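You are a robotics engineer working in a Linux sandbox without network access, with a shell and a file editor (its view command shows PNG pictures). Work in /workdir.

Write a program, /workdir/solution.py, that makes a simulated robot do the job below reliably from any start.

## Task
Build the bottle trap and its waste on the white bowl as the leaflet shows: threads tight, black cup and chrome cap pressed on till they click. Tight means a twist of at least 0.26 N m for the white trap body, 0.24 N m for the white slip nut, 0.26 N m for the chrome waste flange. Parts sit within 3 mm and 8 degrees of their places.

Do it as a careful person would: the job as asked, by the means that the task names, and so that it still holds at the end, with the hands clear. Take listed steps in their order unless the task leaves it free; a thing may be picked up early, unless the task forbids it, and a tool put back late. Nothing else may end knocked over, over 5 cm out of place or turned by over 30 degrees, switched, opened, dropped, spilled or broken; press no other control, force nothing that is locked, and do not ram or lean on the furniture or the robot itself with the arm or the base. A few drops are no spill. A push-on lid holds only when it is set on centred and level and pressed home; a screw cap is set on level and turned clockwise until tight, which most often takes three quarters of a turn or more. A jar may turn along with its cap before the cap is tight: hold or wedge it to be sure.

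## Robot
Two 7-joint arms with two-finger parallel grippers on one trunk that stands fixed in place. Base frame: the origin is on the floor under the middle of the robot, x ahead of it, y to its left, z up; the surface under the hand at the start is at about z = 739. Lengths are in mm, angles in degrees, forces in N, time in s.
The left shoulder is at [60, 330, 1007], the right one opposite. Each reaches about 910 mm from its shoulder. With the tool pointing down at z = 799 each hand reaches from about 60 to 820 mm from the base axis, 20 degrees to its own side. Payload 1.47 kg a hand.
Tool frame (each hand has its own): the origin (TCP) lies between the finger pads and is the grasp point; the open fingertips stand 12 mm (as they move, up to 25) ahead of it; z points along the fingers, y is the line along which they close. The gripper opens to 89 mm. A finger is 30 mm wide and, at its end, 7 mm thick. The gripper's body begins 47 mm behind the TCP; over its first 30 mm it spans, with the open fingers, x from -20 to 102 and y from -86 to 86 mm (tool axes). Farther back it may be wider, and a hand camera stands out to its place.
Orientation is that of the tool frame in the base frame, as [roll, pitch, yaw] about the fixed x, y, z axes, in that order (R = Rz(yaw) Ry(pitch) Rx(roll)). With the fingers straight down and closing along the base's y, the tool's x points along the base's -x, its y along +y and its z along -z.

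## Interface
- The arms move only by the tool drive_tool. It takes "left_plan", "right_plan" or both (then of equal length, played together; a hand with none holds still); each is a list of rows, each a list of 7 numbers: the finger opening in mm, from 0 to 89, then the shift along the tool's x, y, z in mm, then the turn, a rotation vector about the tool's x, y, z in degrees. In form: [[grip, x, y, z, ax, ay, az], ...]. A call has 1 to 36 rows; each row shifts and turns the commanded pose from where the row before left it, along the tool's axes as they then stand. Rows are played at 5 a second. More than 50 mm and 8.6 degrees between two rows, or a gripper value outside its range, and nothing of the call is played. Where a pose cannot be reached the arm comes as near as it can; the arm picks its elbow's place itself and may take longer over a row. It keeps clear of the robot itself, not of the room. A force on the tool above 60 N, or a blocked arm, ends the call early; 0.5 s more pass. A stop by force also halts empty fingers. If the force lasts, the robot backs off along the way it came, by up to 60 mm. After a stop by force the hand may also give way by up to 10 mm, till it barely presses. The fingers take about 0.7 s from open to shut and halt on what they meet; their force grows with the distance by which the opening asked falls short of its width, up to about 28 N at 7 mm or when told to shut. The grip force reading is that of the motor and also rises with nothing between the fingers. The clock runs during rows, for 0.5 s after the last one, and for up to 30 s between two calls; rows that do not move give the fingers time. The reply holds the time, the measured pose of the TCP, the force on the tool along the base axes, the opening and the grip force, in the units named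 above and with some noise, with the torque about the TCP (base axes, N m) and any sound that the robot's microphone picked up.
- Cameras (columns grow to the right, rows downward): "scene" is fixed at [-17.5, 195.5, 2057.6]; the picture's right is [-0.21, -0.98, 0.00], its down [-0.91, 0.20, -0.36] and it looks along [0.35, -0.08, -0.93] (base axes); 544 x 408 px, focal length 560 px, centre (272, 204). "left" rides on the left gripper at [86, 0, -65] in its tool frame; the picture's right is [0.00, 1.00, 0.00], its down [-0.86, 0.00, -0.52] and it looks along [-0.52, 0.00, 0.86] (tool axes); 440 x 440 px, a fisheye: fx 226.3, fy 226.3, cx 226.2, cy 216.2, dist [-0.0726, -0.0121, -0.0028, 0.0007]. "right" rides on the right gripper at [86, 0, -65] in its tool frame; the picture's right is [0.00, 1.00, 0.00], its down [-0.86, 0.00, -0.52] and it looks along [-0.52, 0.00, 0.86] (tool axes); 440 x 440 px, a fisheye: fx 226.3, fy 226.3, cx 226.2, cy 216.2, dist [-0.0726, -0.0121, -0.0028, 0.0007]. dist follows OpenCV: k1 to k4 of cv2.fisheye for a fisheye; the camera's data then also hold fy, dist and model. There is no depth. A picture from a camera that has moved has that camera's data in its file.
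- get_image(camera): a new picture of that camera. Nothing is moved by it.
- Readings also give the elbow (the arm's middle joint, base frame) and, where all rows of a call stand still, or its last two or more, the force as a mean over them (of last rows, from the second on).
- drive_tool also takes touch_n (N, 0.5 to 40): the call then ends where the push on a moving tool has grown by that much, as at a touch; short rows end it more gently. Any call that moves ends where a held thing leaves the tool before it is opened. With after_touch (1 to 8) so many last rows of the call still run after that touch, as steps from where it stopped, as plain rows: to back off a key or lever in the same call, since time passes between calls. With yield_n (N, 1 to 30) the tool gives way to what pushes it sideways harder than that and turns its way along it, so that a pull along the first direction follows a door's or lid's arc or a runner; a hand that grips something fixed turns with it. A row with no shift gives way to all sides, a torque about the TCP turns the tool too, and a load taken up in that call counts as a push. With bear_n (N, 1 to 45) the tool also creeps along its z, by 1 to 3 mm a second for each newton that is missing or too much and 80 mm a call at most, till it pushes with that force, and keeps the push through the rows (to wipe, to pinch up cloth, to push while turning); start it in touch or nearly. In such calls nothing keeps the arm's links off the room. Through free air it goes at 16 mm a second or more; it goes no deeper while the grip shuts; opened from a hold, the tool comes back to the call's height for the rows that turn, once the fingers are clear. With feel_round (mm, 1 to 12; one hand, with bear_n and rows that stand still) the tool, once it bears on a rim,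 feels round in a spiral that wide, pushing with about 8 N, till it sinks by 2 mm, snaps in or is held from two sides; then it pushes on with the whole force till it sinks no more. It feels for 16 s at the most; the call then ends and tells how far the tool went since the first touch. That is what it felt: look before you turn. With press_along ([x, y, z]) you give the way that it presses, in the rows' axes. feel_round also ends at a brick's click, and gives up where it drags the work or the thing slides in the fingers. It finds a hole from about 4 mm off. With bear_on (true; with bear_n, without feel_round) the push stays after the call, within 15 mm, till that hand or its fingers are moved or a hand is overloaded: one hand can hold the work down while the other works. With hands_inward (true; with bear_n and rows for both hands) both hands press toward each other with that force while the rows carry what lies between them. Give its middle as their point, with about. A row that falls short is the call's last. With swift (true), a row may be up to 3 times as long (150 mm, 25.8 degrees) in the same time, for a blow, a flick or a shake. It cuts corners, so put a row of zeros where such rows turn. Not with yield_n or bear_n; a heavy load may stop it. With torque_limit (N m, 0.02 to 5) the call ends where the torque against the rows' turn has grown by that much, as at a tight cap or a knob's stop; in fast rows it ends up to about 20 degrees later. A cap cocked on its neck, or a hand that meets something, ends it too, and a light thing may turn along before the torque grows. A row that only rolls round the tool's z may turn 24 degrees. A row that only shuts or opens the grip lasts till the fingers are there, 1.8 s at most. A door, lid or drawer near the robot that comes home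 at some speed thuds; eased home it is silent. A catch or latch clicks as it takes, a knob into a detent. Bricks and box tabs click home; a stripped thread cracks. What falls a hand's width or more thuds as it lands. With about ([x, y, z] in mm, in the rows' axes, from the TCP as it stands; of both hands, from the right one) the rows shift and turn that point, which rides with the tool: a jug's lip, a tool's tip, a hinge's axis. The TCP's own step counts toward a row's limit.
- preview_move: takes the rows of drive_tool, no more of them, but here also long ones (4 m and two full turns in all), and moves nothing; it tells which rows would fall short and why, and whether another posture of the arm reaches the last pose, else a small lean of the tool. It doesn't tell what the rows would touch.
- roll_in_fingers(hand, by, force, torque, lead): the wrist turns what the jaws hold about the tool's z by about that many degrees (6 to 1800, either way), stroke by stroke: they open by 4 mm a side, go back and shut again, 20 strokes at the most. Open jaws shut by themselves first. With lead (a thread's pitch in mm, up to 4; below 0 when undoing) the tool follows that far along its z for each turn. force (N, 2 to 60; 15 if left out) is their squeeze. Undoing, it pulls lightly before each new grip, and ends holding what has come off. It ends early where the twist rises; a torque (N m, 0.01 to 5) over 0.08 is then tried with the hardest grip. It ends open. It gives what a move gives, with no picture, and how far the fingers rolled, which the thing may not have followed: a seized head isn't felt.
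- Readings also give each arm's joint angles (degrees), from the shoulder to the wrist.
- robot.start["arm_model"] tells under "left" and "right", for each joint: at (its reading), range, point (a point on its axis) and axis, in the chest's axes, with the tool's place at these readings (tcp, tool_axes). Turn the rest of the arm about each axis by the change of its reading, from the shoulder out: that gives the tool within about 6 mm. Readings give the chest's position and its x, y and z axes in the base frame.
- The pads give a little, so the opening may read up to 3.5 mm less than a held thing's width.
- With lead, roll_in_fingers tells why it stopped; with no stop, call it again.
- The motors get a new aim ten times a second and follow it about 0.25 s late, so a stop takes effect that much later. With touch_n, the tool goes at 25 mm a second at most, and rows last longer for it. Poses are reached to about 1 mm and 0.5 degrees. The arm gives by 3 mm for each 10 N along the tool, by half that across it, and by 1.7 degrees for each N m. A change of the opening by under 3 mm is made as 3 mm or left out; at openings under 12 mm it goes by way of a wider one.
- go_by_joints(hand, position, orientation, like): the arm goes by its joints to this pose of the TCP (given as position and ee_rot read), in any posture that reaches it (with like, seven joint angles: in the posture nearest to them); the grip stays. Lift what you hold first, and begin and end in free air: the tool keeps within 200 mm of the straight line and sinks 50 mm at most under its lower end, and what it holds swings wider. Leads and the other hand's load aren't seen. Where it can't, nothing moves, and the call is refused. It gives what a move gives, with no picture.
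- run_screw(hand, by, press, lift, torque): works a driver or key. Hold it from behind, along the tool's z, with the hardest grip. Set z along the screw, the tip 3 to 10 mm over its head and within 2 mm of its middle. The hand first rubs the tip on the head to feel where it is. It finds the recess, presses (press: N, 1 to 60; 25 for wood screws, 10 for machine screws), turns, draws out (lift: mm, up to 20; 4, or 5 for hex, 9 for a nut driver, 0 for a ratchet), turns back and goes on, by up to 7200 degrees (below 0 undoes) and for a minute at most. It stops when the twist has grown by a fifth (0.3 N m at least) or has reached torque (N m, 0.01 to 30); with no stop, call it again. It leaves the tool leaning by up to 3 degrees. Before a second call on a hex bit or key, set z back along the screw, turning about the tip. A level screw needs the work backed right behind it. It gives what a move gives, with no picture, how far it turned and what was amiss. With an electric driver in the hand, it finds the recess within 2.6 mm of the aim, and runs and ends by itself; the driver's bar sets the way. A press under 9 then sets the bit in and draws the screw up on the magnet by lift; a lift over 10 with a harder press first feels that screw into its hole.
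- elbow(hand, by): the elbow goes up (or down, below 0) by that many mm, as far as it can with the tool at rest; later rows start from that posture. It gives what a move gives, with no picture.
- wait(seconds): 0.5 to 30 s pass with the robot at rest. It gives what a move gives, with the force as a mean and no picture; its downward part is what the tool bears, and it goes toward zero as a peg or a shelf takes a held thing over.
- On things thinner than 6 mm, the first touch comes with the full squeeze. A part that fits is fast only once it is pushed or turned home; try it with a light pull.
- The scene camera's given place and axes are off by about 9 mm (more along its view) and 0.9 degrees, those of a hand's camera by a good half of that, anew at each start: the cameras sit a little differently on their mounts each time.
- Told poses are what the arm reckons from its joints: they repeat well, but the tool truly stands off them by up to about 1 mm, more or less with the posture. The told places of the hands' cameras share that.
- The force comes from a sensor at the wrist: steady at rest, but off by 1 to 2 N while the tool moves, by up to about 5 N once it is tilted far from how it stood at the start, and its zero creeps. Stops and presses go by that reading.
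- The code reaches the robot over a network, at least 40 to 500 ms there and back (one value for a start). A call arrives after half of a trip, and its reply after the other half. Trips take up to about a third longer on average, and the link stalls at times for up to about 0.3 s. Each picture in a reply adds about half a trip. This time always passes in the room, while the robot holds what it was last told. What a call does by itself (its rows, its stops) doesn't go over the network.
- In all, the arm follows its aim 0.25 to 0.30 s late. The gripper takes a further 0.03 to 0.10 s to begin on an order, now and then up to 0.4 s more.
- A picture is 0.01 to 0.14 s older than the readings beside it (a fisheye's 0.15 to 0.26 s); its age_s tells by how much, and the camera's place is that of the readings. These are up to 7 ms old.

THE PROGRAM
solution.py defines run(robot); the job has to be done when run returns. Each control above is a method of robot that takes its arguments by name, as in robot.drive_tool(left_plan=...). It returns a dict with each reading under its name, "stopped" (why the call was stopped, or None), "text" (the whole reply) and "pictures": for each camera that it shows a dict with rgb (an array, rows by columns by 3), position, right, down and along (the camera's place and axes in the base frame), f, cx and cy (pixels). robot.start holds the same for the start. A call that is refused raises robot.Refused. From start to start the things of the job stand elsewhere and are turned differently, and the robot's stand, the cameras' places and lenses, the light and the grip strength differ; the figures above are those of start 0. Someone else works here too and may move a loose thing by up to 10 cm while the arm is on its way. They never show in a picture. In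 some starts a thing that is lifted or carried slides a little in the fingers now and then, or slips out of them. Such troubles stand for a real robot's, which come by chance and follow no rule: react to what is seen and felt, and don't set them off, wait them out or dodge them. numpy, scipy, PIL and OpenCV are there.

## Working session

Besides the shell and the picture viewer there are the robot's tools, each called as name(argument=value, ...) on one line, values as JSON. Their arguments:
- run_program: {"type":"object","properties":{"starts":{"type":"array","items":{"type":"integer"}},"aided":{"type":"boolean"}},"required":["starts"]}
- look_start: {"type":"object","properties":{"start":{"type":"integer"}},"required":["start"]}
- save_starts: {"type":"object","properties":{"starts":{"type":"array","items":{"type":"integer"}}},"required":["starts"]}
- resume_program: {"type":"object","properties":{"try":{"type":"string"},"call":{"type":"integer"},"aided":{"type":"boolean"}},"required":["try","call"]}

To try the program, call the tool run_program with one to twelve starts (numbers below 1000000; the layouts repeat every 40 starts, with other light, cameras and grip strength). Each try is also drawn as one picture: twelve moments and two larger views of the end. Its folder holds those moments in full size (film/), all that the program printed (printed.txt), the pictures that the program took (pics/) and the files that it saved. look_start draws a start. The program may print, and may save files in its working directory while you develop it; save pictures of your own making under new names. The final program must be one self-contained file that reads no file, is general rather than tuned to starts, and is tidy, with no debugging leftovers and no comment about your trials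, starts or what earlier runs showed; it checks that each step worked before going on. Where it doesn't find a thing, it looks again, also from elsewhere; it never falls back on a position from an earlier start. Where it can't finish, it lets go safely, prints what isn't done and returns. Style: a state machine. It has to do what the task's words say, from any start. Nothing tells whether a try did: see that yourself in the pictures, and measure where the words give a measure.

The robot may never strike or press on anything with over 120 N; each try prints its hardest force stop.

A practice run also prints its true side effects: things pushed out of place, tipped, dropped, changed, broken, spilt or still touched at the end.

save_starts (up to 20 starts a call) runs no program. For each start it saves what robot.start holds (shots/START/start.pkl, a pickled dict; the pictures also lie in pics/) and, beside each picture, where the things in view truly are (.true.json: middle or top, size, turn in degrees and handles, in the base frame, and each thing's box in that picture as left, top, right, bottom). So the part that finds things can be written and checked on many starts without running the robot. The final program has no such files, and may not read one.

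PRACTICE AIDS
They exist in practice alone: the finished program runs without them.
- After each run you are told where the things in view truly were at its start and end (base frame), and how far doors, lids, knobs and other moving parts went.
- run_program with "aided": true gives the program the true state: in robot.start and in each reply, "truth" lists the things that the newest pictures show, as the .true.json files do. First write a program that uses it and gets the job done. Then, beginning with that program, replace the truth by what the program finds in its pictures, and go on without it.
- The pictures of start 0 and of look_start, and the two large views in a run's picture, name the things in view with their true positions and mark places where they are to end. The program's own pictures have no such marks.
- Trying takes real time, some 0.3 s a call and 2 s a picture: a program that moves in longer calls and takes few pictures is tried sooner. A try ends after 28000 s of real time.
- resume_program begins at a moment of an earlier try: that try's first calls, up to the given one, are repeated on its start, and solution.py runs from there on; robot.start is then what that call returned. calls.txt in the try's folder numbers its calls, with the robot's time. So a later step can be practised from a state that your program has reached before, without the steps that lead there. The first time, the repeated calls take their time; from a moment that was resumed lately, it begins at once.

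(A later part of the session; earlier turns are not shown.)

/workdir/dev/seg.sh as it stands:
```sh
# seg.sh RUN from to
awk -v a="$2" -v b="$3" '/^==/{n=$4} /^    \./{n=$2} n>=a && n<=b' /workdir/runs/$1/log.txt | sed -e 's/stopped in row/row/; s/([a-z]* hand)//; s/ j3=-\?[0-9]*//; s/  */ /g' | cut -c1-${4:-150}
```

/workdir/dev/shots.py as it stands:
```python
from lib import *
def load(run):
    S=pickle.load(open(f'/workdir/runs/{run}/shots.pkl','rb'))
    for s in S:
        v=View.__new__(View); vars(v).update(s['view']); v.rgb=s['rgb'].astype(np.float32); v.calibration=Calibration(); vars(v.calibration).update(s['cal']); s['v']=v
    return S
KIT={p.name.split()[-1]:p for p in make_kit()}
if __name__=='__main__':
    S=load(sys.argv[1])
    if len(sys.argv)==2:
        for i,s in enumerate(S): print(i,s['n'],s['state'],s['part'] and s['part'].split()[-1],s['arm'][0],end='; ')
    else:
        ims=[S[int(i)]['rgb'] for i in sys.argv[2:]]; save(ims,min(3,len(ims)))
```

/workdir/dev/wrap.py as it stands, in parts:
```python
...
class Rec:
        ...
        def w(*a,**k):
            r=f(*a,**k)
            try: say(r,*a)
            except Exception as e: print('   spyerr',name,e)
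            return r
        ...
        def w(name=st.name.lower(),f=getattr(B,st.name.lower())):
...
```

```bash
cd /workdir; grep -E "^==|outlet" runs/040_start1019/log.txt | cut -c1-170 | sed -n 14,60p; sh dev/seg.sh 040_start1019 405 420 190
```

```text
== locate body 182 279s real 448
== grasp body 188 288s real 467
== set_on body 197 302s real 488
== screw body 207 317s real 507
== check body 267 446s real 826
   outlet 0.85 yaw 86 true [535.0, 45.0, 840.0] z43 yaw86 t0 bowl yaw-79 t0 body yaw86
== aim_outlet body 274 455s real 834
    . 279 473s l turn<aim_outlet 19 [535.   31.3 887.2] F [-0.5  0.   0.5] Tz 0.01 g 42.0  j3=21
== check body 281 474s real 862
   outlet 0.78 yaw 300 true [542.0, 19.0, 840.0] z43 yaw-60 t0 bowl yaw136 t0 body yaw-60
== choose body 288 482s real 870
== locate pipe 288 482s real 870
== grasp pipe 294 492s real 878
== set_on pipe 303 502s real 889
== press pipe 317 519s real 916
== check pipe 331 538s real 952
== choose pipe 337 544s real 957
== locate washer 337 544s real 957
== grasp washer 344 553s real 964
== set_on washer 354 566s real 978
== press washer 366 581s real 1004
== check washer 378 605s real 1031
== choose washer 384 611s real 1035
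== locate nut 384 611s real 1035
== grasp nut 391 621s real 1046
== set_on nut 400 633s real 1061
== screw nut 409 651s real 1090
== recover nut 416 665s real 1108
== inspect nut 417 666s real 1109
   outlet 0.76 yaw -7 true [548.0, 30.0, 841.0] z44 yaw-9 t0 bowl yaw136 t0 body yaw-9
== grasp nut 425 678s real 1121
== set_on nut 434 693s real 1145
== recover nut 437 696s real 1155
== set_down nut 437 696s real 1155
== recover nut 440 701s real 1178
== set_down nut 440 701s real 1178
== recover nut 441 702s real 1190
== set_down nut 441 702s real 1190
== recover nut 442 704s real 1201
== set_down nut 442 704s real 1201
== recover nut 443 705s real 1211
== set_down nut 443 705s real 1211
== recover nut 444 707s real 1221
== set_down nut 444 707s real 1221
 . 406 640s l set_on<run 3 [534.8 31.6 981.6] F [-0.5 0.3 0.7] Tz -0.01 g 49.1 
 . 407 648s l lower<set_on 34 [535.7 31.5 910.3] F [0. 0.3 1.1] Tz 0.00 g 49.1 row 34 : TOUCH
 . 408 649s l set_grip<let_go 1 [535.7 31.5 910.1] F [-0.3 0.3 0.7] Tz 0.00 g 64.4 
 . 409 651s l back_out<let_go 6 [534.9 31.7 993.8] F [-0.1 0.4 0.7] Tz 0.00 g 64.4 
== screw nut 409 651s real 1090
 . 410 653s l set_grip<go 1 [535. 31.7 993.4] F [-0.2 0.3 0.6] Tz 0.00 g 61.2 
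 . 411 657s l go<approach J [534.9 31. 998.2] F [-0.3 0.3 0.6] Tz -0.01 g 61.2 dq2
 wrench left 0 3.823398015997725 291.8233980159977
 . 412 658s r set_grip<go 1 [ 360. -439.8 1086.7] F [-0.2 0.3 -0.1] Tz 0.03 g 56.4 
 . 413 660s r go<approach J [582.7 -48.4 903. ] F [-0.4 0.7 0. ] Tz 0.04 g 56.4 dq1
 . 414 661s r go<approach 2 [582.8 -48.9 883.2] F [-0.3 0.7 -0.3] Tz 0.05 g 56.4 
 . 415 664s r reach_in<screw_held 10 [570.8 -27.2 858.8] F [-0.1 0.8 -0.2] Tz 0.06 g 56.4 row 10 : TOUCH
 . 416 665s r reach_in<screw_held 7 [570.5 -26.3 856.7] F [-0.3 0.6 -0.4] Tz 0.03 g 56.4 row 5 : TOUCH
SCREW: the right hand has met something on its way
== recover nut 416 665s real 1108
 . 417 666s r back_out<recover 3 [582.9 -48.7 882.4] F [-0.5 0.9 -0.3] Tz 0.04 g 56.4 
== inspect nut 417 666s real 1109
 . 418 668s r go<park 1 [583. -49.5 902.7] F [-0.4 0.6 -0.3] Tz 0.03 g 56.4 
 . 419 670s r go<park J [ 359.8 -440. 1086.6] F [ 0. 0.4 -0.2] Tz 0.04 g 56.4 dq1
 . 420 672s l go<look_at J [ 534.7 31.9 1003.3] F [0.1 0.5 0.9] Tz 0.00 g 61.2 dq3
```

```bash
cd /workdir/dev; cat > t41.py <<'E'
import pickle,sys,glob
for run in sorted(glob.glob('../runs/'+sys.argv[1])):
    try: S=pickle.load(open(run+'/shots.pkl','rb'))
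    except Exception as e: print(run,e); continue
    out=[];last=None
    for s in S:
        T=s['T']; b=T.get('white trap body'); w=T.get('white trap bowl')
        if not b or b['tilt']>20 or s['part'] in('green bowl seal',): continue
        cur=(round(b['yaw']),round(w['yaw']))
        if last is None or abs((cur[0]-last[0]+180)%360-180)>2 or abs((cur[1]-last[1]+180)%360-180)>2:
            out.append('%s/%s@%d:%d,%d(%d)'%(s['state'][:5],s['part'].split()[-1],s['n'],*cur,(cur[0]-cur[1])%360)); last=cur
    print(run.split('/')[-1],' '.join(out))
E
python3 t41.py '040_*' | cut -c1-420
```

```text
040_start1007 set_o/body@185:1,-92(93) check/body@265:93,34(59) check/body@279:-45,-103(58) check/nut@461:-93,-151(58)
040_start1010 set_o/body@184:60,-96(156) check/body@251:122,1(121) check/body@265:-60,180(120) check/nut@442:-95,145(120)
040_start1011 set_o/body@186:-13,-97(84) check/body@256:-70,-149(79) check/body@270:91,12(79) check/nut@449:-96,-175(79)
040_start1012 set_o/body@207:47,-95(142) check/body@291:-76,177(107) check/body@305:60,-47(107) check/nut@545:-97,156(107)
040_start1014 set_o/body@184:61,-89(150) check/body@261:-63,-176(113) check/body@275:76,-38(114) check/nut@461:-90,157(113)
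040_start1016 set_o/body@183:60,-91(151) check/body@255:121,3(118) check/body@269:-90,152(118) check/gasket@515:-94,150(116)
040_start1017 set_o/body@204:15,-91(106)
040_start1019 set_o/body@203:120,-83(203) check/body@271:86,-79(165) check/body@285:-60,136(164) check/washer@381:-15,136(209) inspe/nut@422:-9,136(215) set_o/nut@437:13,158(215)
040_start1034 set_o/body@200:-29,-82(53) check/body@279:-93,-128(35) check/body@293:75,40(35) check/nut@474:-89,-124(35)
040_start1036 set_o/body@186:45,-86(131) check/body@272:-104,158(98) check/body@286:75,-23(98) check/nut@471:-84,178(98)
040_start1037 set_o/body@204:-29,-94(65) check/body@271:-69,-96(27) check/body@285:75,48(27) check/washer@378:62,39(23) check/nut@453:73,50(23) check/nut@466:-93,-117(24)
040_start1039 set_o/body@203:29,-92(121) check/body@280:117,31(86) check/body@294:-60,-146(86) check/nut@472:-92,-177(85)
```

```bash
cd /workdir; sh dev/seg.sh 040_start1019 236 268 170;  sh dev/seg.sh 040_start1019 354 383 170
```

```text
 . 236 383s l bear<turn 4 [534. 31.5 887.8] F [ 0.8 -0.2 15. ] Tz 0.00 g 41.7 
 . 237 391s l turn<run_on 36 [533.9 30.9 885.7] F [ 1.4 -0.1 16. ] Tz 0.02 g 41.7 
 . 238 392s l bear<release 4 [534.2 30.9 885.9] F [-0.4 0.4 2.8] Tz 0.00 g 41.7 
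 . 239 393s l set_grip<release 1 [533.8 31. 885.5] F [-0.4 -0.2 0.5] Tz 0.00 g 53.6 
 . 240 396s l roll<go_round 13 [533.4 30.8 885.8] F [-0.4 0. 0.4] Tz 0.00 g 53.6 
 twist -0.00 turned 925
 . 241 398s l set_grip<bear 1 [533.9 31.1 886.1] F [-0.2 -0.1 2.8] Tz -0.01 g 42.0 
 . 242 400s l bear<turn 4 [533.5 31.2 885.8] F [ 1.2 -0.6 15.7] Tz 0.00 g 42.0 
 . 243 404s l turn<run_on 17 [533.9 31.8 885.2] F [ 0.8 0.3 16.7] Tz 0.01 g 42.0 
 . 244 410s l turn<run_on 36 [533.7 31.6 884.9] F [0.4 0.4 1.6] Tz 0.00 g 42.0 row 27 : the torque grew by the amount asked
 . 245 411s l turn<screw_body 6 [534.3 30.6 887.3] F [-0.2 0.4 -0.3] Tz 0.00 g 42.0 
 . 246 412s l bear<release 1 [534.2 30.6 887. ] F [-0.1 0.3 -0.2] Tz -0.01 g 42.0 
 . 247 413s l set_grip<release 1 [534.2 30.5 887. ] F [-0.6 -0.2 0.5] Tz 0.00 g 54.1 
 . 248 416s l roll<go_round 9 [534.4 31.1 887.4] F [-0.4 -0.2 0.8] Tz 0.01 g 54.1 
 . 249 417s l set_grip<change_hold 1 [534.4 30.9 887.5] F [-0.2 -0.1 0.8] Tz 0.01 g 66.0 
 . 250 418s l reach_in<descend 5 [534.2 31.5 862.8] F [-0.3 -0.1 0.8] Tz 0.00 g 66.0 
 twist 0.00 turned 1167
 . 251 420s l set_grip<bear 1 [534.3 30.6 863. ] F [-0.1 -0.2 0.5] Tz 0.00 g 52.0 
 . 252 421s r set_grip<go 1 [ 360.1 -439.8 1086.7] F [-0.1 0.5 -0.2] Tz 0.02 g 42.8 
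 . 253 424s r go<approach J [443.7 -71.7 899.8] F [ 0.6 0. -0.2] Tz 0.07 g 42.8 dq2
 . 254 426s r go<approach 7 [502.7 -32.4 829.5] F [ 0.4 0. -0.4] Tz 0.05 g 42.8 
 . 255 428s r reach_in<screw_body 9 [512.6 -12.1 791.3] F [ 0.4 0.1 -0.5] Tz 0.05 g 42.8 
 . 256 430s r screw_body<screw 7 [516.6 -5.5 791. ] F [ 0.7 -0.6 -1.4] Tz 0.05 g 43.5 row 6 : TOUCH
 . 257 431s l bear<screw_body 3 [534. 31.3 862.9] F [-0.3 0.6 11. ] Tz -0.02 g 52.0 
 . 258 434s r screw_body<screw 6 [517.2 -4. 791.4] F [ -3.7 -16.4 -0.4] Tz -0.23 g 44.4 
 . 259 435s l turn<nip 1 [534.7 32.1 862.7] F [ 0.4 1.6 10.4] Tz 0.38 g 52.0 
 twist 0.38 turned 1170
 . 260 436s l turn<nip 1 [534.8 32. 862.6] F [-0.4 2.7 10.9] Tz 0.44 g 52.0 
 twist 0.44 turned 1172
 . 261 437s r screw_body<screw 5 [515.5 -5.6 793.7] F [ 1.1 -1.6 0.2] Tz 0.00 g 43.5 row 4 : the held thing left the tool
 . 262 438s r screw_body<screw 2 [512.6 -11.7 791.9] F [ 0.3 0.1 -0.3] Tz 0.05 g 43.2 
 . 263 440s r back_out<go 4 [500.6 -36.4 825.7] F [ 0.5 -0.1 -0.5] Tz 0.06 g 43.2 
 . 264 441s r go<park 4 [441.7 -75.8 896.3] F [ 0.4 -0.1 -0.2] Tz 0.06 g 43.2 
 . 265 444s r go<park J [ 359.8 -440.5 1086.4] F [ 0.1 0.5 -0.1] Tz 0.01 g 43.2 dq1
 . 266 445s l bear<release 1 [534.2 30.8 862.9] F [-0.2 1. 1.1] Tz 0.00 g 52.0 
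 . 267 446s l set_grip<release 1 [534.1 30.7 862.9] F [-0.5 -0.1 0.5] Tz 0.00 g 66.0 
== check body 267 446s real 826
 . 268 448s l back_out<go 6 [533.8 30.9 942.1] F [-0.6 0.1 0.3] Tz 0.00 g 66.0 
== set_on washer 354 566s real 978
 . 355 568s l go<approach 3 [402.1 276.7 912.6] F [-0.6 -0.1 0.5] Tz 0.03 g 19.6 
 . 356 570s l go<approach J [ 538.4 39. 1012.9] F [-0.5 0.1 0.4] Tz 0.04 g 19.6 dq2
 . 357 572s l go<approach 2 [538.8 38.7 993.7] F [-0.4 0.1 0.7] Tz 0.03 g 19.6 
 fit see_load washer 0.80 moved [-0. 0. -0.] true [535.0, 32.0, 968.0] z208 yaw-161 t1 err [0.6 1.4 0.6] t0.3 yaw-165
 fit see_load washer 0.84 moved [ 0. 0.1 -1. ] true [535.0, 32.0, 968.0] z208 yaw-161 t1 err [ 0.7 1.4 -0.4] t0.5 yaw-165
 fit see_load washer 0.84 moved [ 0.1 0.1 -1.1] true [535.0, 32.0, 968.0] z208 yaw-161 t1 err [ 0.7 1.5 -0.5] t0.4 yaw-165
 support 0.73 [-0. -0.3 -0. ] true [535.0, 32.0, 900.0] z97 yaw172 t0 err [ 0. -0.1 0.3] t0.0 yaw0
 . 360 574s l set_on<run 3 [537.2 36.8 981.2] F [-0.4 0.3 0.6] Tz 0.05 g 19.6 
 . 361 576s l lower<set_on 4 [538.4 36.6 974.9] F [-1. 0.3 4. ] Tz 0.04 g 19.6 
 . 362 577s l set_grip<set_on 1 [538.5 36.3 974.8] F [0. 0. 3.3] Tz 0.04 g 13.6 
 . 363 578s l bear<set_on 2 [538.6 36.5 973.5] F [ 1. -0.4 10.2] Tz 0.02 g 13.9 
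 . 364 579s l bear<set_on 2 [538.5 36.6 975. ] F [ 0.1 -0.1 3.1] Tz 0.02 g 13.6 
 . 365 580s l set_grip<let_go 1 [538.3 36.8 975.6] F [ 0.1 -0.6 3.9] Tz 0.03 g 0.0 
 . 366 581s l back_out<let_go 3 [ 537.7 37.3 1010.8] F [-0.3 -0.1 0.4] Tz 0.00 g 0.0 
== press washer 366 581s real 1004
 . 367 583s l set_grip<go 1 [ 537.7 37.2 1010.6] F [-0.3 0. 0.5] Tz 0.01 g 36.0 
 . 368 586s l go<approach J [ 535.7 32.3 1067.9] F [-0.5 0.1 0.5] Tz 0.00 g 36.0 dq2
 . 369 587s l go<approach 4 [ 535.6 31.8 1008.3] F [-0.3 0.2 0.7] Tz 0.00 g 36.0 
 . 371 589s l press_home<press 1 [ 534.3 31.7 1002.8] F [-0.4 0.1 0.6] Tz 0.01 g 36.0 
 . 372 597s l press_with<press_home 36 [534.7 32.1 925.4] F [-0.5 0. 0.3] Tz 0.01 g 36.0 
 . 373 599s l press_with<press_home 8 [534.8 32. 912.7] F [-0.4 0.1 1.4] Tz 0.00 g 36.0 row 8 : TOUCH
 . 374 600s l bear<press_with 2 [535. 31.9 912.7] F [0.1 0.3 9. ] Tz 0.00 g 36.0 
 . 375 600s l bear<press_with 1 [535.1 31.9 912.5] F [ 0. 0.9 13.7] Tz -0.02 g 36.7 
 . 376 602s l bear<press_home 3 [535.1 31.8 912.9] F [-0.4 0.3 3.3] Tz 0.01 g 36.0 
 . 377 603s l set_grip<press_home 1 [535. 31.8 912.5] F [-0.1 0.1 0.4] Tz 0.00 g 47.9 
 . 378 605s l back_out<press_home 7 [ 534.7 32.4 1007.2] F [-0.1 0.2 0.3] Tz 0.00 g 47.9 
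 pressed washer -0.3 clicks 0
== check washer 378 605s real 1031
 . 379 606s l go<look_at J [ 534.8 32. 1003.1] F [-0.5 -0.1 0.6] Tz 0.00 g 47.9 dq2
 . 382 610s l go<look_at J [ 535.2 32.1 1002.9] F [-0.4 0.1 0.7] Tz 0.00 g 47.9 dq2
 fit find_on_stack washer 0.78 moved [ 0.3 -0.4 0.1] true [534.0, 31.0, 884.0] z125 yaw-125 t0 err [1.3 0.6 0.7] t0.2 yaw-0
```

```bash
cd /workdir/dev; python3 t41.py '03[6-9]_*' | cut -c1-330 | sed 's/set_o.body@[0-9]*:[-0-9,()]* //'
```

```text
../runs/036_start28 [Errno 2] No such file or directory: '../runs/036_start28/shots.pkl'
037_start28 check/cup@530:-95,38(227)
038_start1000 check/body@250:122,43(79) check/body@264:-60,-139(79) check/nut@505:-87,-166(79)
038_start1001 check/body@258:119,17(102) check/body@272:-60,-162(102) check/nut@457:-89,169(102)
038_start1002 check/body@257:105,10(95) check/body@271:-74,-169(95) check/body@313:109,15(94) check/body@327:-90,176(94) check/nut@531:-86,179(95) inspe/gasket@664:-136,132(92)
038_start1003 
038_start1004 check/body@249:-73,-97(24) check/body@263:59,35(24) check/nut@468:-89,-113(24) check/flange@629:-92,-116(24)
038_start1005 check/body@257:127,-60(187) check/body@271:-60,114(186) check/nut@450:-84,89(187) check/gasket@540:-75,98(187)
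038_start1006 check/body@271:59,-31(90) check/body@285:-90,-180(90) check/nut@467:-97,173(90) check/flange@695:-100,170(90)
038_start1008 check/body@274:100,88(12) check/body@288:-60,-72(12) check/nut@501:-90,-102(12)
038_start1009 check/body@285:-82,-95(13) check/body@299:45,33(12) check/washer@405:39,31(8) check/nut@479:44,35(9) check/nut@492:-92,-100(8)
038_start1013 check/body@279:-67,-73(6) check/body@293:60,54(6) check/nut@471:-87,-93(6)
038_start1015 check/body@248:126,45(81) check/body@262:-59,-140(81) check/nut@437:-86,-167(81)
038_start1035 check/body@303:31,-126(157) check/body@317:-89,114(157) check/flange@817:-92,112(156)
039_start1017 check/body@328:-63,-134(71) check/body@342:75,4(71) check/nut@525:-90,-161(71)
039_start1018 check/body@295:76,60(16) check/body@309:-60,-75(15) check/nut@485:-95,-110(15)
039_start1022 check/body@255:-52,-134(82) check/body@269:60,-22(82) check/nut@454:-84,-167(83)
039_start1024 check/body@290:-65,-101(36) check/body@304:90,55(35) check/nut@515:-88,-123(35)
039_start1028 check/body@260:18,154(224) check/body@274:91,-134(225) check/nut@477:-95,41(224)
039_start1030 check/body@249:-38,48(274) check/body@263:76,162(274) check/nut@438:-96,-10(274)
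039_start1031 check/body@289:-70,-147(77) check/body@303:90,14(76) check/nut@479:-83,-160(77)
039_start1032 check/body@266:-60,-72(12) check/body@280:45,33(12) check/nut@482:-90,-103(13)
039_start1033 check/body@263:-79,-169(90) check/body@277:60,-29(89) check/nut@460:-93,177(90)
039_start1042 check/body@252:-33,-128(95) check/body@266:75,-19(94) check/nut@448:-85,-179(94)
039_start1043 check/body@260:80,-90(170) check/body@274:-89,100(171) check/nut@550:-84,105(171)
039_start1045 check/body@252:121,-63(184) check/body@266:-60,116(184) check/nut@447:-85,91(184)
```

```bash
cd /workdir; ls runs/040_start1019 | head -20; cat > dev/t42.py <<'E'
import pickle,sys
S=pickle.load(open('../runs/'+sys.argv[1]+'/shots.pkl','rb')); a,b=map(int,sys.argv[2:4])
for s in S:
    if a<=s['n']<=b:
        T=s['T']; print(s['n'],s['state'],s['part'].split()[-1],*['%s %s y%.0f t%d z%.0f|'%(k.split()[-1],T[k]['centre'][:2],T[k]['yaw'],T[k]['tilt'],T[k]['foot_top_z'][0]) for k in T if k.split()[-1] in sys.argv[4].split(',')])
E
cd dev; python3 t42.py 040_start1019 270 440 bowl,seal,body,pipe,washer; python3 t42.py 040_start1037 280 460 bowl,seal,body,pipe,washer;  python3 t42.py 038_start1009 295 480 bowl,seal,body,pipe,washer
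```

```text
calls.txt
film
film.png
log.txt
pics
printed.txt
shots.pkl
snaps.pkl
solution.py
271 check body seal [534.0, 30.0] y108 t0 z804| pipe [383.0, 180.0] y142 t0 z754| washer [397.0, 272.0] y-171 t0 z754| body [535.0, 45.0] y86 t0 z798| bowl [534.0, 31.0] y-79 t0 z754|
274 check body seal [534.0, 30.0] y108 t0 z804| pipe [383.0, 180.0] y142 t0 z754| washer [397.0, 272.0] y-171 t0 z754| body [535.0, 45.0] y86 t0 z798| bowl [534.0, 31.0] y-79 t0 z754|
285 check body seal [535.0, 31.0] y-38 t0 z804| pipe [383.0, 180.0] y142 t0 z754| washer [397.0, 272.0] y-171 t0 z754| body [542.0, 19.0] y-60 t0 z798| bowl [535.0, 31.0] y136 t0 z754|
288 check body seal [535.0, 31.0] y-38 t0 z804| pipe [383.0, 180.0] y142 t0 z754| washer [397.0, 272.0] y-171 t0 z754| body [542.0, 19.0] y-60 t0 z798| bowl [535.0, 31.0] y136 t0 z754|
291 locate pipe seal [535.0, 31.0] y-38 t0 z804| pipe [383.0, 180.0] y142 t0 z754| washer [397.0, 272.0] y-171 t0 z754| body [542.0, 19.0] y-60 t0 z798| bowl [535.0, 31.0] y136 t0 z754|
294 locate pipe seal [535.0, 31.0] y-38 t0 z804| pipe [383.0, 180.0] y142 t0 z754| washer [397.0, 272.0] y-171 t0 z754| body [542.0, 19.0] y-60 t0 z798| bowl [535.0, 31.0] y136 t0 z754|
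298 grasp pipe seal [535.0, 31.0] y-38 t0 z804| pipe [383.0, 180.0] y142 t0 z754| washer [397.0, 272.0] y-171 t0 z754| body [542.0, 19.0] y-60 t0 z798| bowl [535.0, 31.0] y136 t0 z754|
303 grasp pipe seal [535.0, 31.0] y-38 t0 z804| pipe [383.0, 180.0] y142 t0 z802| washer [397.0, 272.0] y-171 t0 z754| body [542.0, 19.0] y-60 t0 z798| bowl [535.0, 31.0] y136 t0 z754|
308 set_on pipe seal [535.0, 31.0] y-38 t0 z804| pipe [535.0, 31.0] y172 t0 z899| washer [397.0, 272.0] y-171 t0 z754| body [542.0, 19.0] y-60 t0 z798| bowl [535.0, 31.0] y136 t0 z754|
311 set_on pipe seal [535.0, 31.0] y-38 t0 z804| pipe [538.0, 30.0] y172 t1 z901| washer [397.0, 272.0] y-171 t0 z754| body [542.0, 19.0] y-60 t0 z798| bowl [535.0, 31.0] y136 t0 z754|
334 check pipe seal [535.0, 32.0] y-38 t0 z804| pipe [535.0, 32.0] y172 t0 z852| washer [397.0, 272.0] y-171 t0 z754| body [542.0, 20.0] y-60 t0 z798| bowl [535.0, 32.0] y135 t0 z754|
337 check pipe seal [535.0, 32.0] y-38 t0 z804| pipe [535.0, 32.0] y172 t0 z852| washer [397.0, 272.0] y-171 t0 z754| body [542.0, 20.0] y-60 t0 z798| bowl [535.0, 32.0] y135 t0 z754|
341 locate washer seal [535.0, 32.0] y-38 t0 z804| pipe [535.0, 32.0] y172 t0 z852| washer [397.0, 272.0] y-171 t0 z754| body [542.0, 20.0] y-60 t0 z798| bowl [535.0, 32.0] y135 t0 z754|
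344 locate washer seal [535.0, 32.0] y-38 t0 z804| pipe [535.0, 32.0] y172 t0 z852| washer [397.0, 272.0] y-171 t0 z754| body [542.0, 20.0] y-60 t0 z798| bowl [535.0, 32.0] y135 t0 z754|
348 grasp washer seal [535.0, 32.0] y-38 t0 z804| pipe [535.0, 32.0] y172 t0 z852| washer [397.0, 272.0] y-171 t0 z754| body [542.0, 20.0] y-60 t0 z798| bowl [535.0, 32.0] y135 t0 z754|
354 grasp washer seal [535.0, 32.0] y-38 t0 z804| pipe [535.0, 32.0] y172 t0 z852| washer [398.0, 272.0] y-175 t0 z802| body [542.0, 20.0] y-60 t0 z798| bowl [535.0, 32.0] y135 t0 z754|
359 set_on washer seal [535.0, 32.0] y-38 t0 z804| pipe [535.0, 32.0] y172 t0 z852| washer [535.0, 32.0] y-161 t1 z963| body [542.0, 20.0] y-60 t0 z798| bowl [535.0, 32.0] y135 t0 z754|
381 check washer seal [535.0, 32.0] y-38 t0 z804| pipe [534.0, 31.0] y-144 t0 z852| washer [534.0, 31.0] y-125 t0 z880| body [548.0, 28.0] y-15 t0 z799| bowl [535.0, 31.0] y136 t0 z754|
384 check washer seal [535.0, 32.0] y-38 t0 z804| pipe [534.0, 31.0] y-144 t0 z852| washer [534.0, 31.0] y-125 t0 z880| body [548.0, 28.0] y-15 t0 z799| bowl [535.0, 31.0] y136 t0 z754|
388 locate nut seal [535.0, 32.0] y-38 t0 z804| pipe [534.0, 31.0] y-144 t0 z852| washer [534.0, 31.0] y-125 t0 z880| body [548.0, 28.0] y-15 t0 z799| bowl [535.0, 31.0] y136 t0 z754|
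391 locate nut seal [535.0, 32.0] y-38 t0 z804| pipe [534.0, 31.0] y-144 t0 z852| washer [534.0, 31.0] y-125 t0 z880| body [548.0, 28.0] y-15 t0 z799| bowl [535.0, 31.0] y136 t0 z754|
395 grasp nut seal [535.0, 32.0] y-38 t0 z804| pipe [534.0, 31.0] y-144 t0 z852| washer [534.0, 31.0] y-125 t0 z880| body [548.0, 28.0] y-15 t0 z799| bowl [535.0, 31.0] y136 t0 z754|
400 grasp nut seal [535.0, 32.0] y-38 t0 z804| pipe [534.0, 31.0] y-144 t0 z852| washer [534.0, 31.0] y-125 t0 z880| body [548.0, 28.0] y-15 t0 z799| bowl [535.0, 31.0] y136 t0 z754|
405 set_on nut seal [535.0, 32.0] y-38 t0 z804| pipe [534.0, 31.0] y-144 t0 z852| washer [534.0, 31.0] y-125 t0 z880| body [548.0, 28.0] y-15 t0 z799| bowl [535.0, 31.0] y136 t0 z754|
422 inspect nut seal [535.0, 33.0] y-38 t0 z804| pipe [534.0, 32.0] y-137 t0 z853| washer [534.0, 32.0] y-118 t0 z880| body [548.0, 30.0] y-9 t0 z799| bowl [535.0, 32.0] y136 t0 z754|
425 inspect nut seal [535.0, 33.0] y-38 t0 z804| pipe [534.0, 32.0] y-137 t0 z853| washer [534.0, 32.0] y-118 t0 z880| body [548.0, 30.0] y-9 t0 z799| bowl [535.0, 32.0] y136 t0 z754|
429 grasp nut seal [535.0, 33.0] y-38 t0 z804| pipe [534.0, 32.0] y-137 t0 z853| washer [534.0, 32.0] y-118 t0 z880| body [548.0, 30.0] y-9 t0 z799| bowl [535.0, 32.0] y136 t0 z754|
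434 grasp nut seal [534.0, 33.0] y-38 t0 z888| pipe [534.0, 32.0] y-137 t0 z936| washer [534.0, 33.0] y-118 t0 z963| body [548.0, 30.0] y-9 t0 z882| bowl [534.0, 32.0] y136 t0 z838|
437 set_on nut seal [533.0, 30.0] y-16 t1 z888| pipe [534.0, 30.0] y-115 t1 z937| washer [534.0, 31.0] y-97 t1 z964| body [547.0, 33.0] y13 t1 z882| bowl [533.0, 29.0] y158 t1 z838|
285 check body seal [557.0, -42.0] y109 t0 z799| pipe [555.0, -227.0] y171 t0 z749| washer [439.0, 205.0] y153 t0 z749| body [560.0, -28.0] y75 t0 z793| bowl [556.0, -42.0] y48 t0 z749|
288 check body seal [557.0, -42.0] y109 t0 z799| pipe [555.0, -227.0] y171 t0 z749| washer [439.0, 205.0] y153 t0 z749| body [560.0, -28.0] y75 t0 z793| bowl [556.0, -42.0] y48 t0 z749|
291 locate pipe seal [557.0, -42.0] y109 t0 z799| pipe [555.0, -227.0] y171 t0 z749| washer [439.0, 205.0] y153 t0 z749| body [560.0, -28.0] y75 t0 z793| bowl [556.0, -42.0] y48 t0 z749|
294 locate pipe seal [557.0, -42.0] y109 t0 z799| pipe [555.0, -227.0] y171 t0 z749| washer [439.0, 205.0] y153 t0 z749| body [560.0, -28.0] y75 t0 z793| bowl [556.0, -42.0] y48 t0 z749|
298 grasp pipe seal [557.0, -42.0] y109 t0 z799| pipe [555.0, -227.0] y171 t0 z749| washer [439.0, 205.0] y153 t0 z749| body [560.0, -28.0] y75 t0 z793| bowl [556.0, -42.0] y48 t0 z749|
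303 grasp pipe seal [557.0, -42.0] y109 t0 z799| pipe [555.0, -227.0] y171 t0 z798| washer [439.0, 205.0] y153 t0 z749| body [560.0, -28.0] y75 t0 z793| bowl [556.0, -42.0] y48 t0 z749|
308 set_on pipe seal [557.0, -42.0] y109 t0 z799| pipe [557.0, -41.0] y-143 t0 z894| washer [439.0, 205.0] y153 t0 z749| body [560.0, -28.0] y75 t0 z793| bowl [556.0, -42.0] y48 t0 z749|
328 check pipe seal [556.0, -42.0] y109 t0 z799| pipe [556.0, -42.0] y-144 t0 z847| washer [439.0, 205.0] y153 t0 z749| body [560.0, -29.0] y75 t0 z793| bowl [556.0, -42.0] y47 t0 z749|
331 check pipe seal [556.0, -42.0] y109 t0 z799| pipe [556.0, -42.0] y-144 t0 z847| washer [439.0, 205.0] y153 t0 z749| body [560.0, -29.0] y75 t0 z793| bowl [556.0, -42.0] y47 t0 z749|
335 locate washer seal [556.0, -42.0] y109 t0 z799| pipe [556.0, -42.0] y-144 t0 z847| washer [439.0, 205.0] y153 t0 z749| body [560.0, -29.0] y75 t0 z793| bowl [556.0, -42.0] y47 t0 z749|
338 locate washer seal [556.0, -42.0] y109 t0 z799| pipe [556.0, -42.0] y-144 t0 z847| washer [439.0, 205.0] y153 t0 z749| body [560.0, -29.0] y75 t0 z793| bowl [556.0, -42.0] y47 t0 z749|
346 grasp washer seal [556.0, -42.0] y109 t0 z799| pipe [556.0, -42.0] y-144 t0 z847| washer [439.0, 205.0] y153 t0 z749| body [560.0, -29.0] y75 t0 z793| bowl [556.0, -42.0] y47 t0 z749|
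352 grasp washer seal [556.0, -42.0] y109 t0 z799| pipe [556.0, -42.0] y-144 t0 z847| washer [441.0, 206.0] y149 t2 z796| body [560.0, -29.0] y75 t0 z793| bowl [556.0, -42.0] y47 t0 z749|
357 set_on washer seal [556.0, -42.0] y109 t0 z799| pipe [556.0, -42.0] y-144 t0 z847| washer [556.0, -41.0] y179 t2 z958| body [560.0, -29.0] y75 t0 z793| bowl [556.0, -42.0] y47 t0 z749|
378 check washer seal [557.0, -42.0] y101 t0 z799| pipe [556.0, -41.0] y-156 t1 z847| washer [557.0, -41.0] y174 t0 z874| body [563.0, -30.0] y62 t0 z793| bowl [556.0, -42.0] y39 t0 z749|
381 check washer seal [557.0, -42.0] y101 t0 z799| pipe [556.0, -41.0] y-156 t1 z847| washer [557.0, -41.0] y174 t0 z874| body [563.0, -30.0] y62 t0 z793| bowl [556.0, -42.0] y39 t0 z749|
386 locate nut seal [557.0, -42.0] y101 t0 z799| pipe [556.0, -41.0] y-156 t1 z847| washer [557.0, -41.0] y174 t0 z874| body [563.0, -30.0] y62 t0 z793| bowl [556.0, -42.0] y39 t0 z749|
389 locate nut seal [557.0, -42.0] y101 t0 z799| pipe [556.0, -41.0] y-156 t1 z847| washer [557.0, -41.0] y174 t0 z874| body [563.0, -30.0] y62 t0 z793| bowl [556.0, -42.0] y39 t0 z749|
393 grasp nut seal [557.0, -42.0] y101 t0 z799| pipe [556.0, -41.0] y-156 t1 z847| washer [557.0, -41.0] y174 t0 z874| body [563.0, -30.0] y62 t0 z793| bowl [556.0, -42.0] y39 t0 z749|
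398 grasp nut seal [557.0, -42.0] y101 t0 z799| pipe [556.0, -41.0] y-156 t1 z847| washer [557.0, -41.0] y174 t0 z874| body [563.0, -30.0] y62 t0 z793| bowl [556.0, -42.0] y39 t0 z749|
403 set_on nut seal [557.0, -42.0] y101 t0 z799| pipe [556.0, -41.0] y-156 t1 z847| washer [557.0, -41.0] y174 t0 z874| body [563.0, -30.0] y62 t0 z793| bowl [556.0, -42.0] y39 t0 z749|
453 check nut seal [556.0, -43.0] y111 t0 z799| pipe [556.0, -42.0] y-147 t1 z848| washer [556.0, -42.0] y-175 t0 z874| body [559.0, -29.0] y73 t0 z793| bowl [555.0, -42.0] y50 t0 z749|
456 check nut seal [556.0, -43.0] y111 t0 z799| pipe [556.0, -42.0] y-147 t1 z848| washer [556.0, -42.0] y-175 t0 z874| body [559.0, -29.0] y73 t0 z793| bowl [555.0, -42.0] y50 t0 z749|
299 check body seal [451.0, -88.0] y-92 t0 z806| pipe [458.0, -332.0] y162 t0 z756| washer [371.0, 92.0] y149 t0 z756| body [461.0, -77.0] y45 t0 z800| bowl [451.0, -87.0] y33 t0 z756|
302 check body seal [451.0, -88.0] y-92 t0 z806| pipe [458.0, -332.0] y162 t0 z756| washer [371.0, 92.0] y149 t0 z756| body [461.0, -77.0] y45 t0 z800| bowl [451.0, -87.0] y33 t0 z756|
305 locate pipe seal [451.0, -88.0] y-92 t0 z806| pipe [458.0, -332.0] y162 t0 z756| washer [371.0, 92.0] y149 t0 z756| body [461.0, -77.0] y45 t0 z800| bowl [451.0, -87.0] y33 t0 z756|
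308 locate pipe seal [451.0, -88.0] y-92 t0 z806| pipe [458.0, -332.0] y162 t0 z756| washer [371.0, 92.0] y149 t0 z756| body [461.0, -77.0] y45 t0 z800| bowl [451.0, -87.0] y33 t0 z756|
312 grasp pipe seal [451.0, -88.0] y-92 t0 z806| pipe [458.0, -332.0] y162 t0 z756| washer [371.0, 92.0] y149 t0 z756| body [461.0, -77.0] y45 t0 z800| bowl [451.0, -87.0] y33 t0 z756|
317 grasp pipe seal [451.0, -88.0] y-92 t0 z806| pipe [458.0, -332.0] y162 t0 z804| washer [371.0, 92.0] y149 t0 z756| body [461.0, -77.0] y45 t0 z800| bowl [451.0, -87.0] y33 t0 z756|
322 set_on pipe seal [451.0, -88.0] y-92 t0 z806| pipe [452.0, -86.0] y-137 t0 z901| washer [371.0, 92.0] y149 t0 z756| body [461.0, -77.0] y45 t0 z800| bowl [451.0, -87.0] y33 t0 z756|
345 check pipe seal [451.0, -88.0] y-92 t0 z806| pipe [450.0, -88.0] y-137 t0 z854| washer [371.0, 92.0] y149 t0 z756| body [460.0, -78.0] y45 t0 z800| bowl [450.0, -87.0] y33 t0 z756|
348 check pipe seal [451.0, -88.0] y-92 t0 z806| pipe [450.0, -88.0] y-137 t0 z854| washer [371.0, 92.0] y149 t0 z756| body [460.0, -78.0] y45 t0 z800| bowl [450.0, -87.0] y33 t0 z756|
352 locate washer seal [451.0, -88.0] y-92 t0 z806| pipe [450.0, -88.0] y-137 t0 z854| washer [371.0, 92.0] y149 t0 z756| body [460.0, -78.0] y45 t0 z800| bowl [450.0, -87.0] y33 t0 z756|
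355 locate washer seal [451.0, -88.0] y-92 t0 z806| pipe [450.0, -88.0] y-137 t0 z854| washer [371.0, 92.0] y149 t0 z756| body [460.0, -78.0] y45 t0 z800| bowl [450.0, -87.0] y33 t0 z756|
359 grasp washer seal [451.0, -88.0] y-92 t0 z806| pipe [450.0, -88.0] y-137 t0 z854| washer [371.0, 92.0] y149 t0 z756| body [460.0, -78.0] y45 t0 z800| bowl [450.0, -87.0] y33 t0 z756|
365 grasp washer seal [451.0, -88.0] y-92 t0 z806| pipe [450.0, -88.0] y-137 t0 z854| washer [371.0, 91.0] y152 t2 z803| body [460.0, -78.0] y45 t0 z800| bowl [450.0, -87.0] y33 t0 z756|
370 set_on washer seal [451.0, -88.0] y-92 t0 z806| pipe [450.0, -88.0] y-137 t0 z854| washer [450.0, -88.0] y-179 t3 z963| body [460.0, -78.0] y45 t0 z800| bowl [450.0, -87.0] y33 t0 z756|
389 inspect washer seal [451.0, -88.0] y-93 t0 z806| pipe [451.0, -88.0] y-138 t0 z854| washer [451.0, -88.0] y178 t0 z881| body [461.0, -78.0] y45 t0 z800| bowl [451.0, -88.0] y32 t0 z756|
392 inspect washer seal [451.0, -88.0] y-93 t0 z806| pipe [451.0, -88.0] y-138 t0 z854| washer [451.0, -88.0] y178 t0 z881| body [461.0, -78.0] y45 t0 z800| bowl [451.0, -88.0] y32 t0 z756|
405 check washer seal [451.0, -88.0] y-94 t0 z806| pipe [451.0, -88.0] y-143 t0 z854| washer [451.0, -88.0] y173 t0 z881| body [461.0, -79.0] y39 t0 z800| bowl [451.0, -88.0] y31 t0 z756|
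408 check washer seal [451.0, -88.0] y-94 t0 z806| pipe [451.0, -88.0] y-143 t0 z854| washer [451.0, -88.0] y173 t0 z881| body [461.0, -79.0] y39 t0 z800| bowl [451.0, -88.0] y31 t0 z756|
413 locate nut seal [451.0, -88.0] y-94 t0 z806| pipe [451.0, -88.0] y-143 t0 z854| washer [451.0, -88.0] y173 t0 z881| body [461.0, -79.0] y39 t0 z800| bowl [451.0, -88.0] y31 t0 z756|
416 locate nut seal [451.0, -88.0] y-94 t0 z806| pipe [451.0, -88.0] y-143 t0 z854| washer [451.0, -88.0] y173 t0 z881| body [461.0, -79.0] y39 t0 z800| bowl [451.0, -88.0] y31 t0 z756|
420 grasp nut seal [451.0, -88.0] y-94 t0 z806| pipe [451.0, -88.0] y-143 t0 z854| washer [451.0, -88.0] y173 t0 z881| body [461.0, -79.0] y39 t0 z800| bowl [451.0, -88.0] y31 t0 z756|
425 grasp nut seal [451.0, -88.0] y-94 t0 z806| pipe [451.0, -88.0] y-143 t0 z854| washer [451.0, -88.0] y173 t0 z881| body [461.0, -79.0] y39 t0 z800| bowl [451.0, -88.0] y31 t0 z756|
430 set_on nut seal [451.0, -88.0] y-94 t0 z806| pipe [451.0, -88.0] y-143 t0 z854| washer [451.0, -88.0] y173 t0 z881| body [461.0, -79.0] y39 t0 z800| bowl [451.0, -88.0] y31 t0 z756|
479 check nut seal [451.0, -88.0] y-90 t0 z806| pipe [451.0, -87.0] y-139 t0 z854| washer [451.0, -87.0] y178 t0 z881| body [460.0, -78.0] y44 t0 z800| bowl [450.0, -87.0] y35 t0 z756|
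```

```bash
cd /workdir; sh dev/seg.sh 038_start1009 370 406 170 | grep -v "fit " ; sh dev/seg.sh 040_start1037 357 377 170 | grep -v "fit "; cat dev/rs.py
```

```text
 . 371 720s r set_on<run 2 [450.1 -93.6 983. ] F [-1. -0.3 -0.3] Tz -0.11 g 19.7 
 . 372 722s r lower<set_on 4 [450.5 -93.9 976.8] F [-0.9 0.3 3.3] Tz -0.10 g 19.7 
 . 373 723s r set_grip<set_on 1 [451.3 -93.9 976.5] F [-0.5 -0.4 3.1] Tz -0.11 g 14.0 
 . 374 725s r bear<set_on 2 [451.3 -93.9 975.3] F [ 0.4 -0.2 10.3] Tz -0.09 g 14.0 
 . 375 726s r bear<set_on 2 [451.1 -94. 976.5] F [-0.4 -0.1 2.6] Tz -0.12 g 14.0 
 . 376 727s r set_grip<let_go 1 [451.3 -93.6 977.2] F [-0.3 -0.2 3.9] Tz -0.13 g 0.0 
 . 377 729s r back_out<let_go 3 [ 449.7 -93.9 1012.3] F [-0.7 -0.3 -0.1] Tz -0.09 g 0.0 
== press washer 377 729s real 1262
 . 378 730s r set_grip<go 1 [ 449.7 -93.7 1012.1] F [-0.7 -0.3 0. ] Tz -0.08 g 35.9 
 . 379 733s r go<approach J [ 450.1 -86.8 1009.8] F [-0.4 -0.3 -0.1] Tz -0.02 g 35.9 dq7
 . 381 736s r press_home<press 1 [ 450.5 -88.2 1004.1] F [-0.4 -0.2 -0.1] Tz -0.02 g 35.9 
 . 382 744s r press_home<press 36 [450.9 -87.4 927. ] F [-0.1 -0.2 0. ] Tz -0.01 g 35.9 
 . 383 746s r press_home<press 8 [451.1 -87.4 914.2] F [-0.6 -0.5 0.2] Tz -0.01 g 35.9 row 8 : TOUCH
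 . 384 748s r bear<press_home 2 [450.8 -87.8 913.8] F [-0.3 -0.5 9.7] Tz -0.01 g 36.5 
 . 385 750s r bear<press_home 2 [450.9 -87.7 914.5] F [-0.4 -0.3 -0.3] Tz -0.01 g 35.9 row 2 : the force on the tool passed its limit at 60 N (the readings are from
PRESS: the right arm didn't get there: row 2 : the force on the tool passed its limit at 60 N (the readings are from after the stop); the commanded pose is now the measur
== recover washer 385 750s real 1291
 . 386 752s r back_out<recover 7 [ 450.2 -88. 1009.5] F [-0.2 -0.4 -0.3] Tz -0.01 g 35.9 
== inspect washer 386 752s real 1292
 . 387 754s r go<look_at J [ 450.5 -87.6 1004.8] F [-0.4 -0.2 -0.2] Tz -0.02 g 35.9 dq9
 . 390 759s r go<look_at J [ 450.5 -87.5 1005. ] F [-0.2 -0.2 -0.2] Tz -0.01 g 35.9 dq8
== press washer 392 760s real 1299
 . 393 763s r go<approach J [ 450.8 -87.2 1009.8] F [-0.3 -0.2 -0.5] Tz -0.02 g 35.9 dq8
 . 395 766s r press_home<press 1 [ 449.9 -88. 1004. ] F [-0.2 -0.3 0. ] Tz -0.02 g 35.9 
 . 396 774s r press_home<press 36 [450.5 -87.7 926.7] F [-0.2 -0.2 -0.1] Tz -0.02 g 35.9 
 . 397 776s r press_home<press 8 [450.5 -87.4 914.3] F [-0.4 -0.2 0.3] Tz -0.01 g 35.9 row 8 : the force on the tool passed its limit at 60 N (the readings are from
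 . 398 778s r bear<press_home 2 [450.5 -87.6 914. ] F [-0.8 0.2 9.7] Tz -0.03 g 36.5 
 . 399 780s r bear<press_home 2 [450.1 -87.3 914.4] F [-5.9 -0.2 22.1] Tz -0.04 g 33.5 
 . 400 782s r bear<press_home 4 [450.9 -87.5 915.4] F [-0.2 -0.3 0.3] Tz -0.02 g 34.3 row 4 : the held thing left the tool
 . 401 783s r bear<press_home 1 [451.1 -87.4 914.6] F [-0.6 -0.2 0.2] Tz -0.02 g 34.3 
 . 402 785s r back_out<press_home 7 [ 450.8 -87.1 1009.2] F [-0.2 -0.1 -0.4] Tz -0.01 g 34.3 
 pressed washer 0.2 clicks 0
== check washer 402 785s real 1341
 . 403 787s r go<look_at J [ 450.1 -86.9 1004.2] F [-0.1 -0.2 -0.3] Tz -0.02 g 34.3 dq10
 . 406 792s r go<look_at J [ 450.2 -87. 1004.4] F [-0.3 -0.2 -0.4] Tz -0.02 g 34.3 dq8
 . 358 659s l set_on<run 3 [558.9 -36.1 976.5] F [-0.6 -0.4 -0.5] Tz 0.05 g 19.6 
 . 359 660s l lower<set_on 4 [558.1 -36.1 968.5] F [-0.3 -0.7 1.7] Tz 0.02 g 20.0 
 . 360 662s l set_grip<set_on 1 [558. -36.1 967.7] F [-0.6 -0.3 -1.4] Tz 0.04 g 13.7 
 . 361 664s l bear<set_on 3 [557.9 -36.2 963.2] F [-0.5 -0.5 5.4] Tz 0.06 g 13.7 
 . 362 665s l bear<set_on 2 [558. -36.1 963. ] F [-0.8 -0.4 0.5] Tz 0.08 g 13.7 
 . 363 666s l set_grip<let_go 1 [558.9 -36.1 962.2] F [-0.5 -0.3 -0.2] Tz 0.04 g 0.0 
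 . 364 668s l back_out<let_go 4 [ 558.4 -36. 1005.8] F [-0.3 -0.9 -0.2] Tz 0.00 g 0.0 
== press washer 364 668s real 1053
 . 365 669s l set_grip<go 1 [ 558.4 -35.9 1005.8] F [-0.4 -0.7 -0.3] Tz 0.02 g 35.9 
 . 366 672s l go<approach J [ 556.3 -41.6 1003.1] F [-0.3 -0.5 -1.1] Tz 0.01 g 35.9 dq1
 . 368 674s l press_home<press 1 [556.1 -42.7 998.8] F [-0.1 -0.6 -0.6] Tz 0.00 g 35.9 
 . 369 682s l press_with<press_home 36 [556.1 -42.9 919.1] F [ 0. -0.6 -0.3] Tz 0.01 g 35.9 
 . 370 684s l press_with<press_home 7 [556.4 -42.8 908.3] F [ 0.2 -0.4 0.8] Tz 0.01 g 35.9 row 7 : TOUCH
 . 371 686s l bear<press_with 2 [556.2 -42.3 908. ] F [ 0.6 -1.3 7.5] Tz 0.01 g 36.3 
 . 372 687s l bear<press_with 2 [556.2 -42.4 907.9] F [ 0.8 -1.5 10.7] Tz -0.01 g 36.6 
 . 373 688s l bear<press_home 3 [556.3 -41.4 908.4] F [ 0.1 -0.6 0.9] Tz 0.00 g 35.9 
 . 374 689s l set_grip<press_home 1 [556.4 -41.4 907.1] F [ 0. -0.6 -0.6] Tz 0.01 g 48.1 
 . 375 692s l back_out<press_home 7 [ 555.8 -41.2 1003.1] F [ 0.2 -0.6 -0.6] Tz 0.00 g 48.1 
 pressed washer -0.6 clicks 0
== check washer 375 692s real 1093
 . 376 693s l go<look_at J [557.3 -41.5 998.7] F [ 0.9 -0.4 -0.4] Tz 0.00 g 48.1 dq2
# rs.py RUN:CALL[:state] ... : appends the states to resume from to solution.py
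from shots import *
import base64,zlib,re,mock
out=[]
for a in sys.argv[1:]:
    run,n,*st=a.split(':'); n=int(n); f=f'/workdir/runs/{run}/snaps.pkl'
    if os.path.exists(f): s=next(s for s in pickle.load(open(f,'rb')) if s['n']==n and s['state']!='calibrate')
    else:
        S=load(run); m=next(m for l in open(f'/workdir/runs/{run}/log.txt') if (m:=re.match(r'== (\w+) (\S+) (\d+) (\d+)s',l)) and int(m[3])==n)
        nx=next((s for s in S if s['n']>n),S[-1]); M=mock.Mock(int(run.split('start')[1])%40); kit=make_kit(); lv=nx['level']; bd=shifted(M.board,Z*(lv-M.board[2,3]))
        k=list(KIT).index(m[2]); P=[nx['poses'][p.name] for p in kit]; stack=k+(m[1]=='choose')
        if m[1]=='screw' and k==2:
            last=[s for s in S if s['n']<n][-1]; P[2]=pose([*P[1][:2,3],lv+52],turn(Z*last['T'][kit[2].name]['yaw']))
        s=dict(state=m[1],n=n,t=int(m[4]),bench=dict(level=lv,board=bd,leaflet=M.leaf,peg=apply(bd,PEG)),stack=stack,parts=[(p,0.) for p in P],
          arms=[dict(cal=[s for s in S if s['arm']==h][-1]['cal'],aim=None,grip=None,retreat=None,load=None) for h in HANDS],arm=HANDS.index([s for s in S if s['n']<=n][-1]['arm']),part=k,
          own=dict(setbacks=0,attempts=0,surveys=0,is_on_stack=m[1]!='choose'),clicks=0,dest=None)
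    if st: s['state']=st[0]
    out.append(s); print(run,s['state'],s['t'])
open('/workdir/solution.py','a').write('import base64,zlib\nRESUME=pickle.loads(zlib.decompress(base64.b64decode(%r)))\n'%base64.b64encode(zlib.compress(pickle.dumps(out))))
```

```bash
cd /workdir/dev; cat pr.py; python3 pr.py '0[34][089]_*' washer | cut -c1-200
```

```text
import re,glob,sys,collections
import numpy as np
out=collections.defaultdict(list)
for f in sorted(glob.glob('/workdir/runs/'+sys.argv[1]+'/log.txt')):
    L=open(f).read().split('\n'); cur=None
    for l in L+['== x x']:
        if l.startswith('=='):
            if cur and cur[1]:
                g=np.array([x[1] for x in cur[1]]); F=np.array([x[0] for x in cur[1]])
                out[cur[0]].append('%s:F%.0f g%+.1f/%+.1f %s%s'%(f.split('/')[-2].replace('_start','.')[1:],F.max(),g.min()-g[0],g.max()-g[0],cur[2],cur[3]))
            w=l.split(); cur=[w[2],[],'',''] if w[1]=='press' else None
        elif cur:
            m=re.search(r'press_home.* F \[([^\]]*)\].* g ([\d.]+)',l)
            if m:
                cur[1].append((float(m[1].split()[2]),float(m[2])))
                if 'left the tool' in l: cur[3]+='L'
                if 'limit' in l: cur[3]+='!'
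                if 'blocked' in l: cur[3]+='B'
            if 'pressed' in l: cur[2]=l.split()[2]
for k,v in out.items():
    if len(sys.argv)<3 or k in sys.argv[2:]: print(k,' | '.join(v)); print()
washer 38.1000:F19 g-3.5/+1.5 -0.5L | 38.1001:F18 g+0.0/+1.1 -0.4L | 38.1002:F19 g-1.1/+0.4 -0.9L | 38.1004:F19 g+0.0/+1.2 -0.5L | 38.1005:F19 g+0.0/+1.4 -0.5L | 38.1006:F18 g+0.0/+1.2 -0.6L | 38.1008
```

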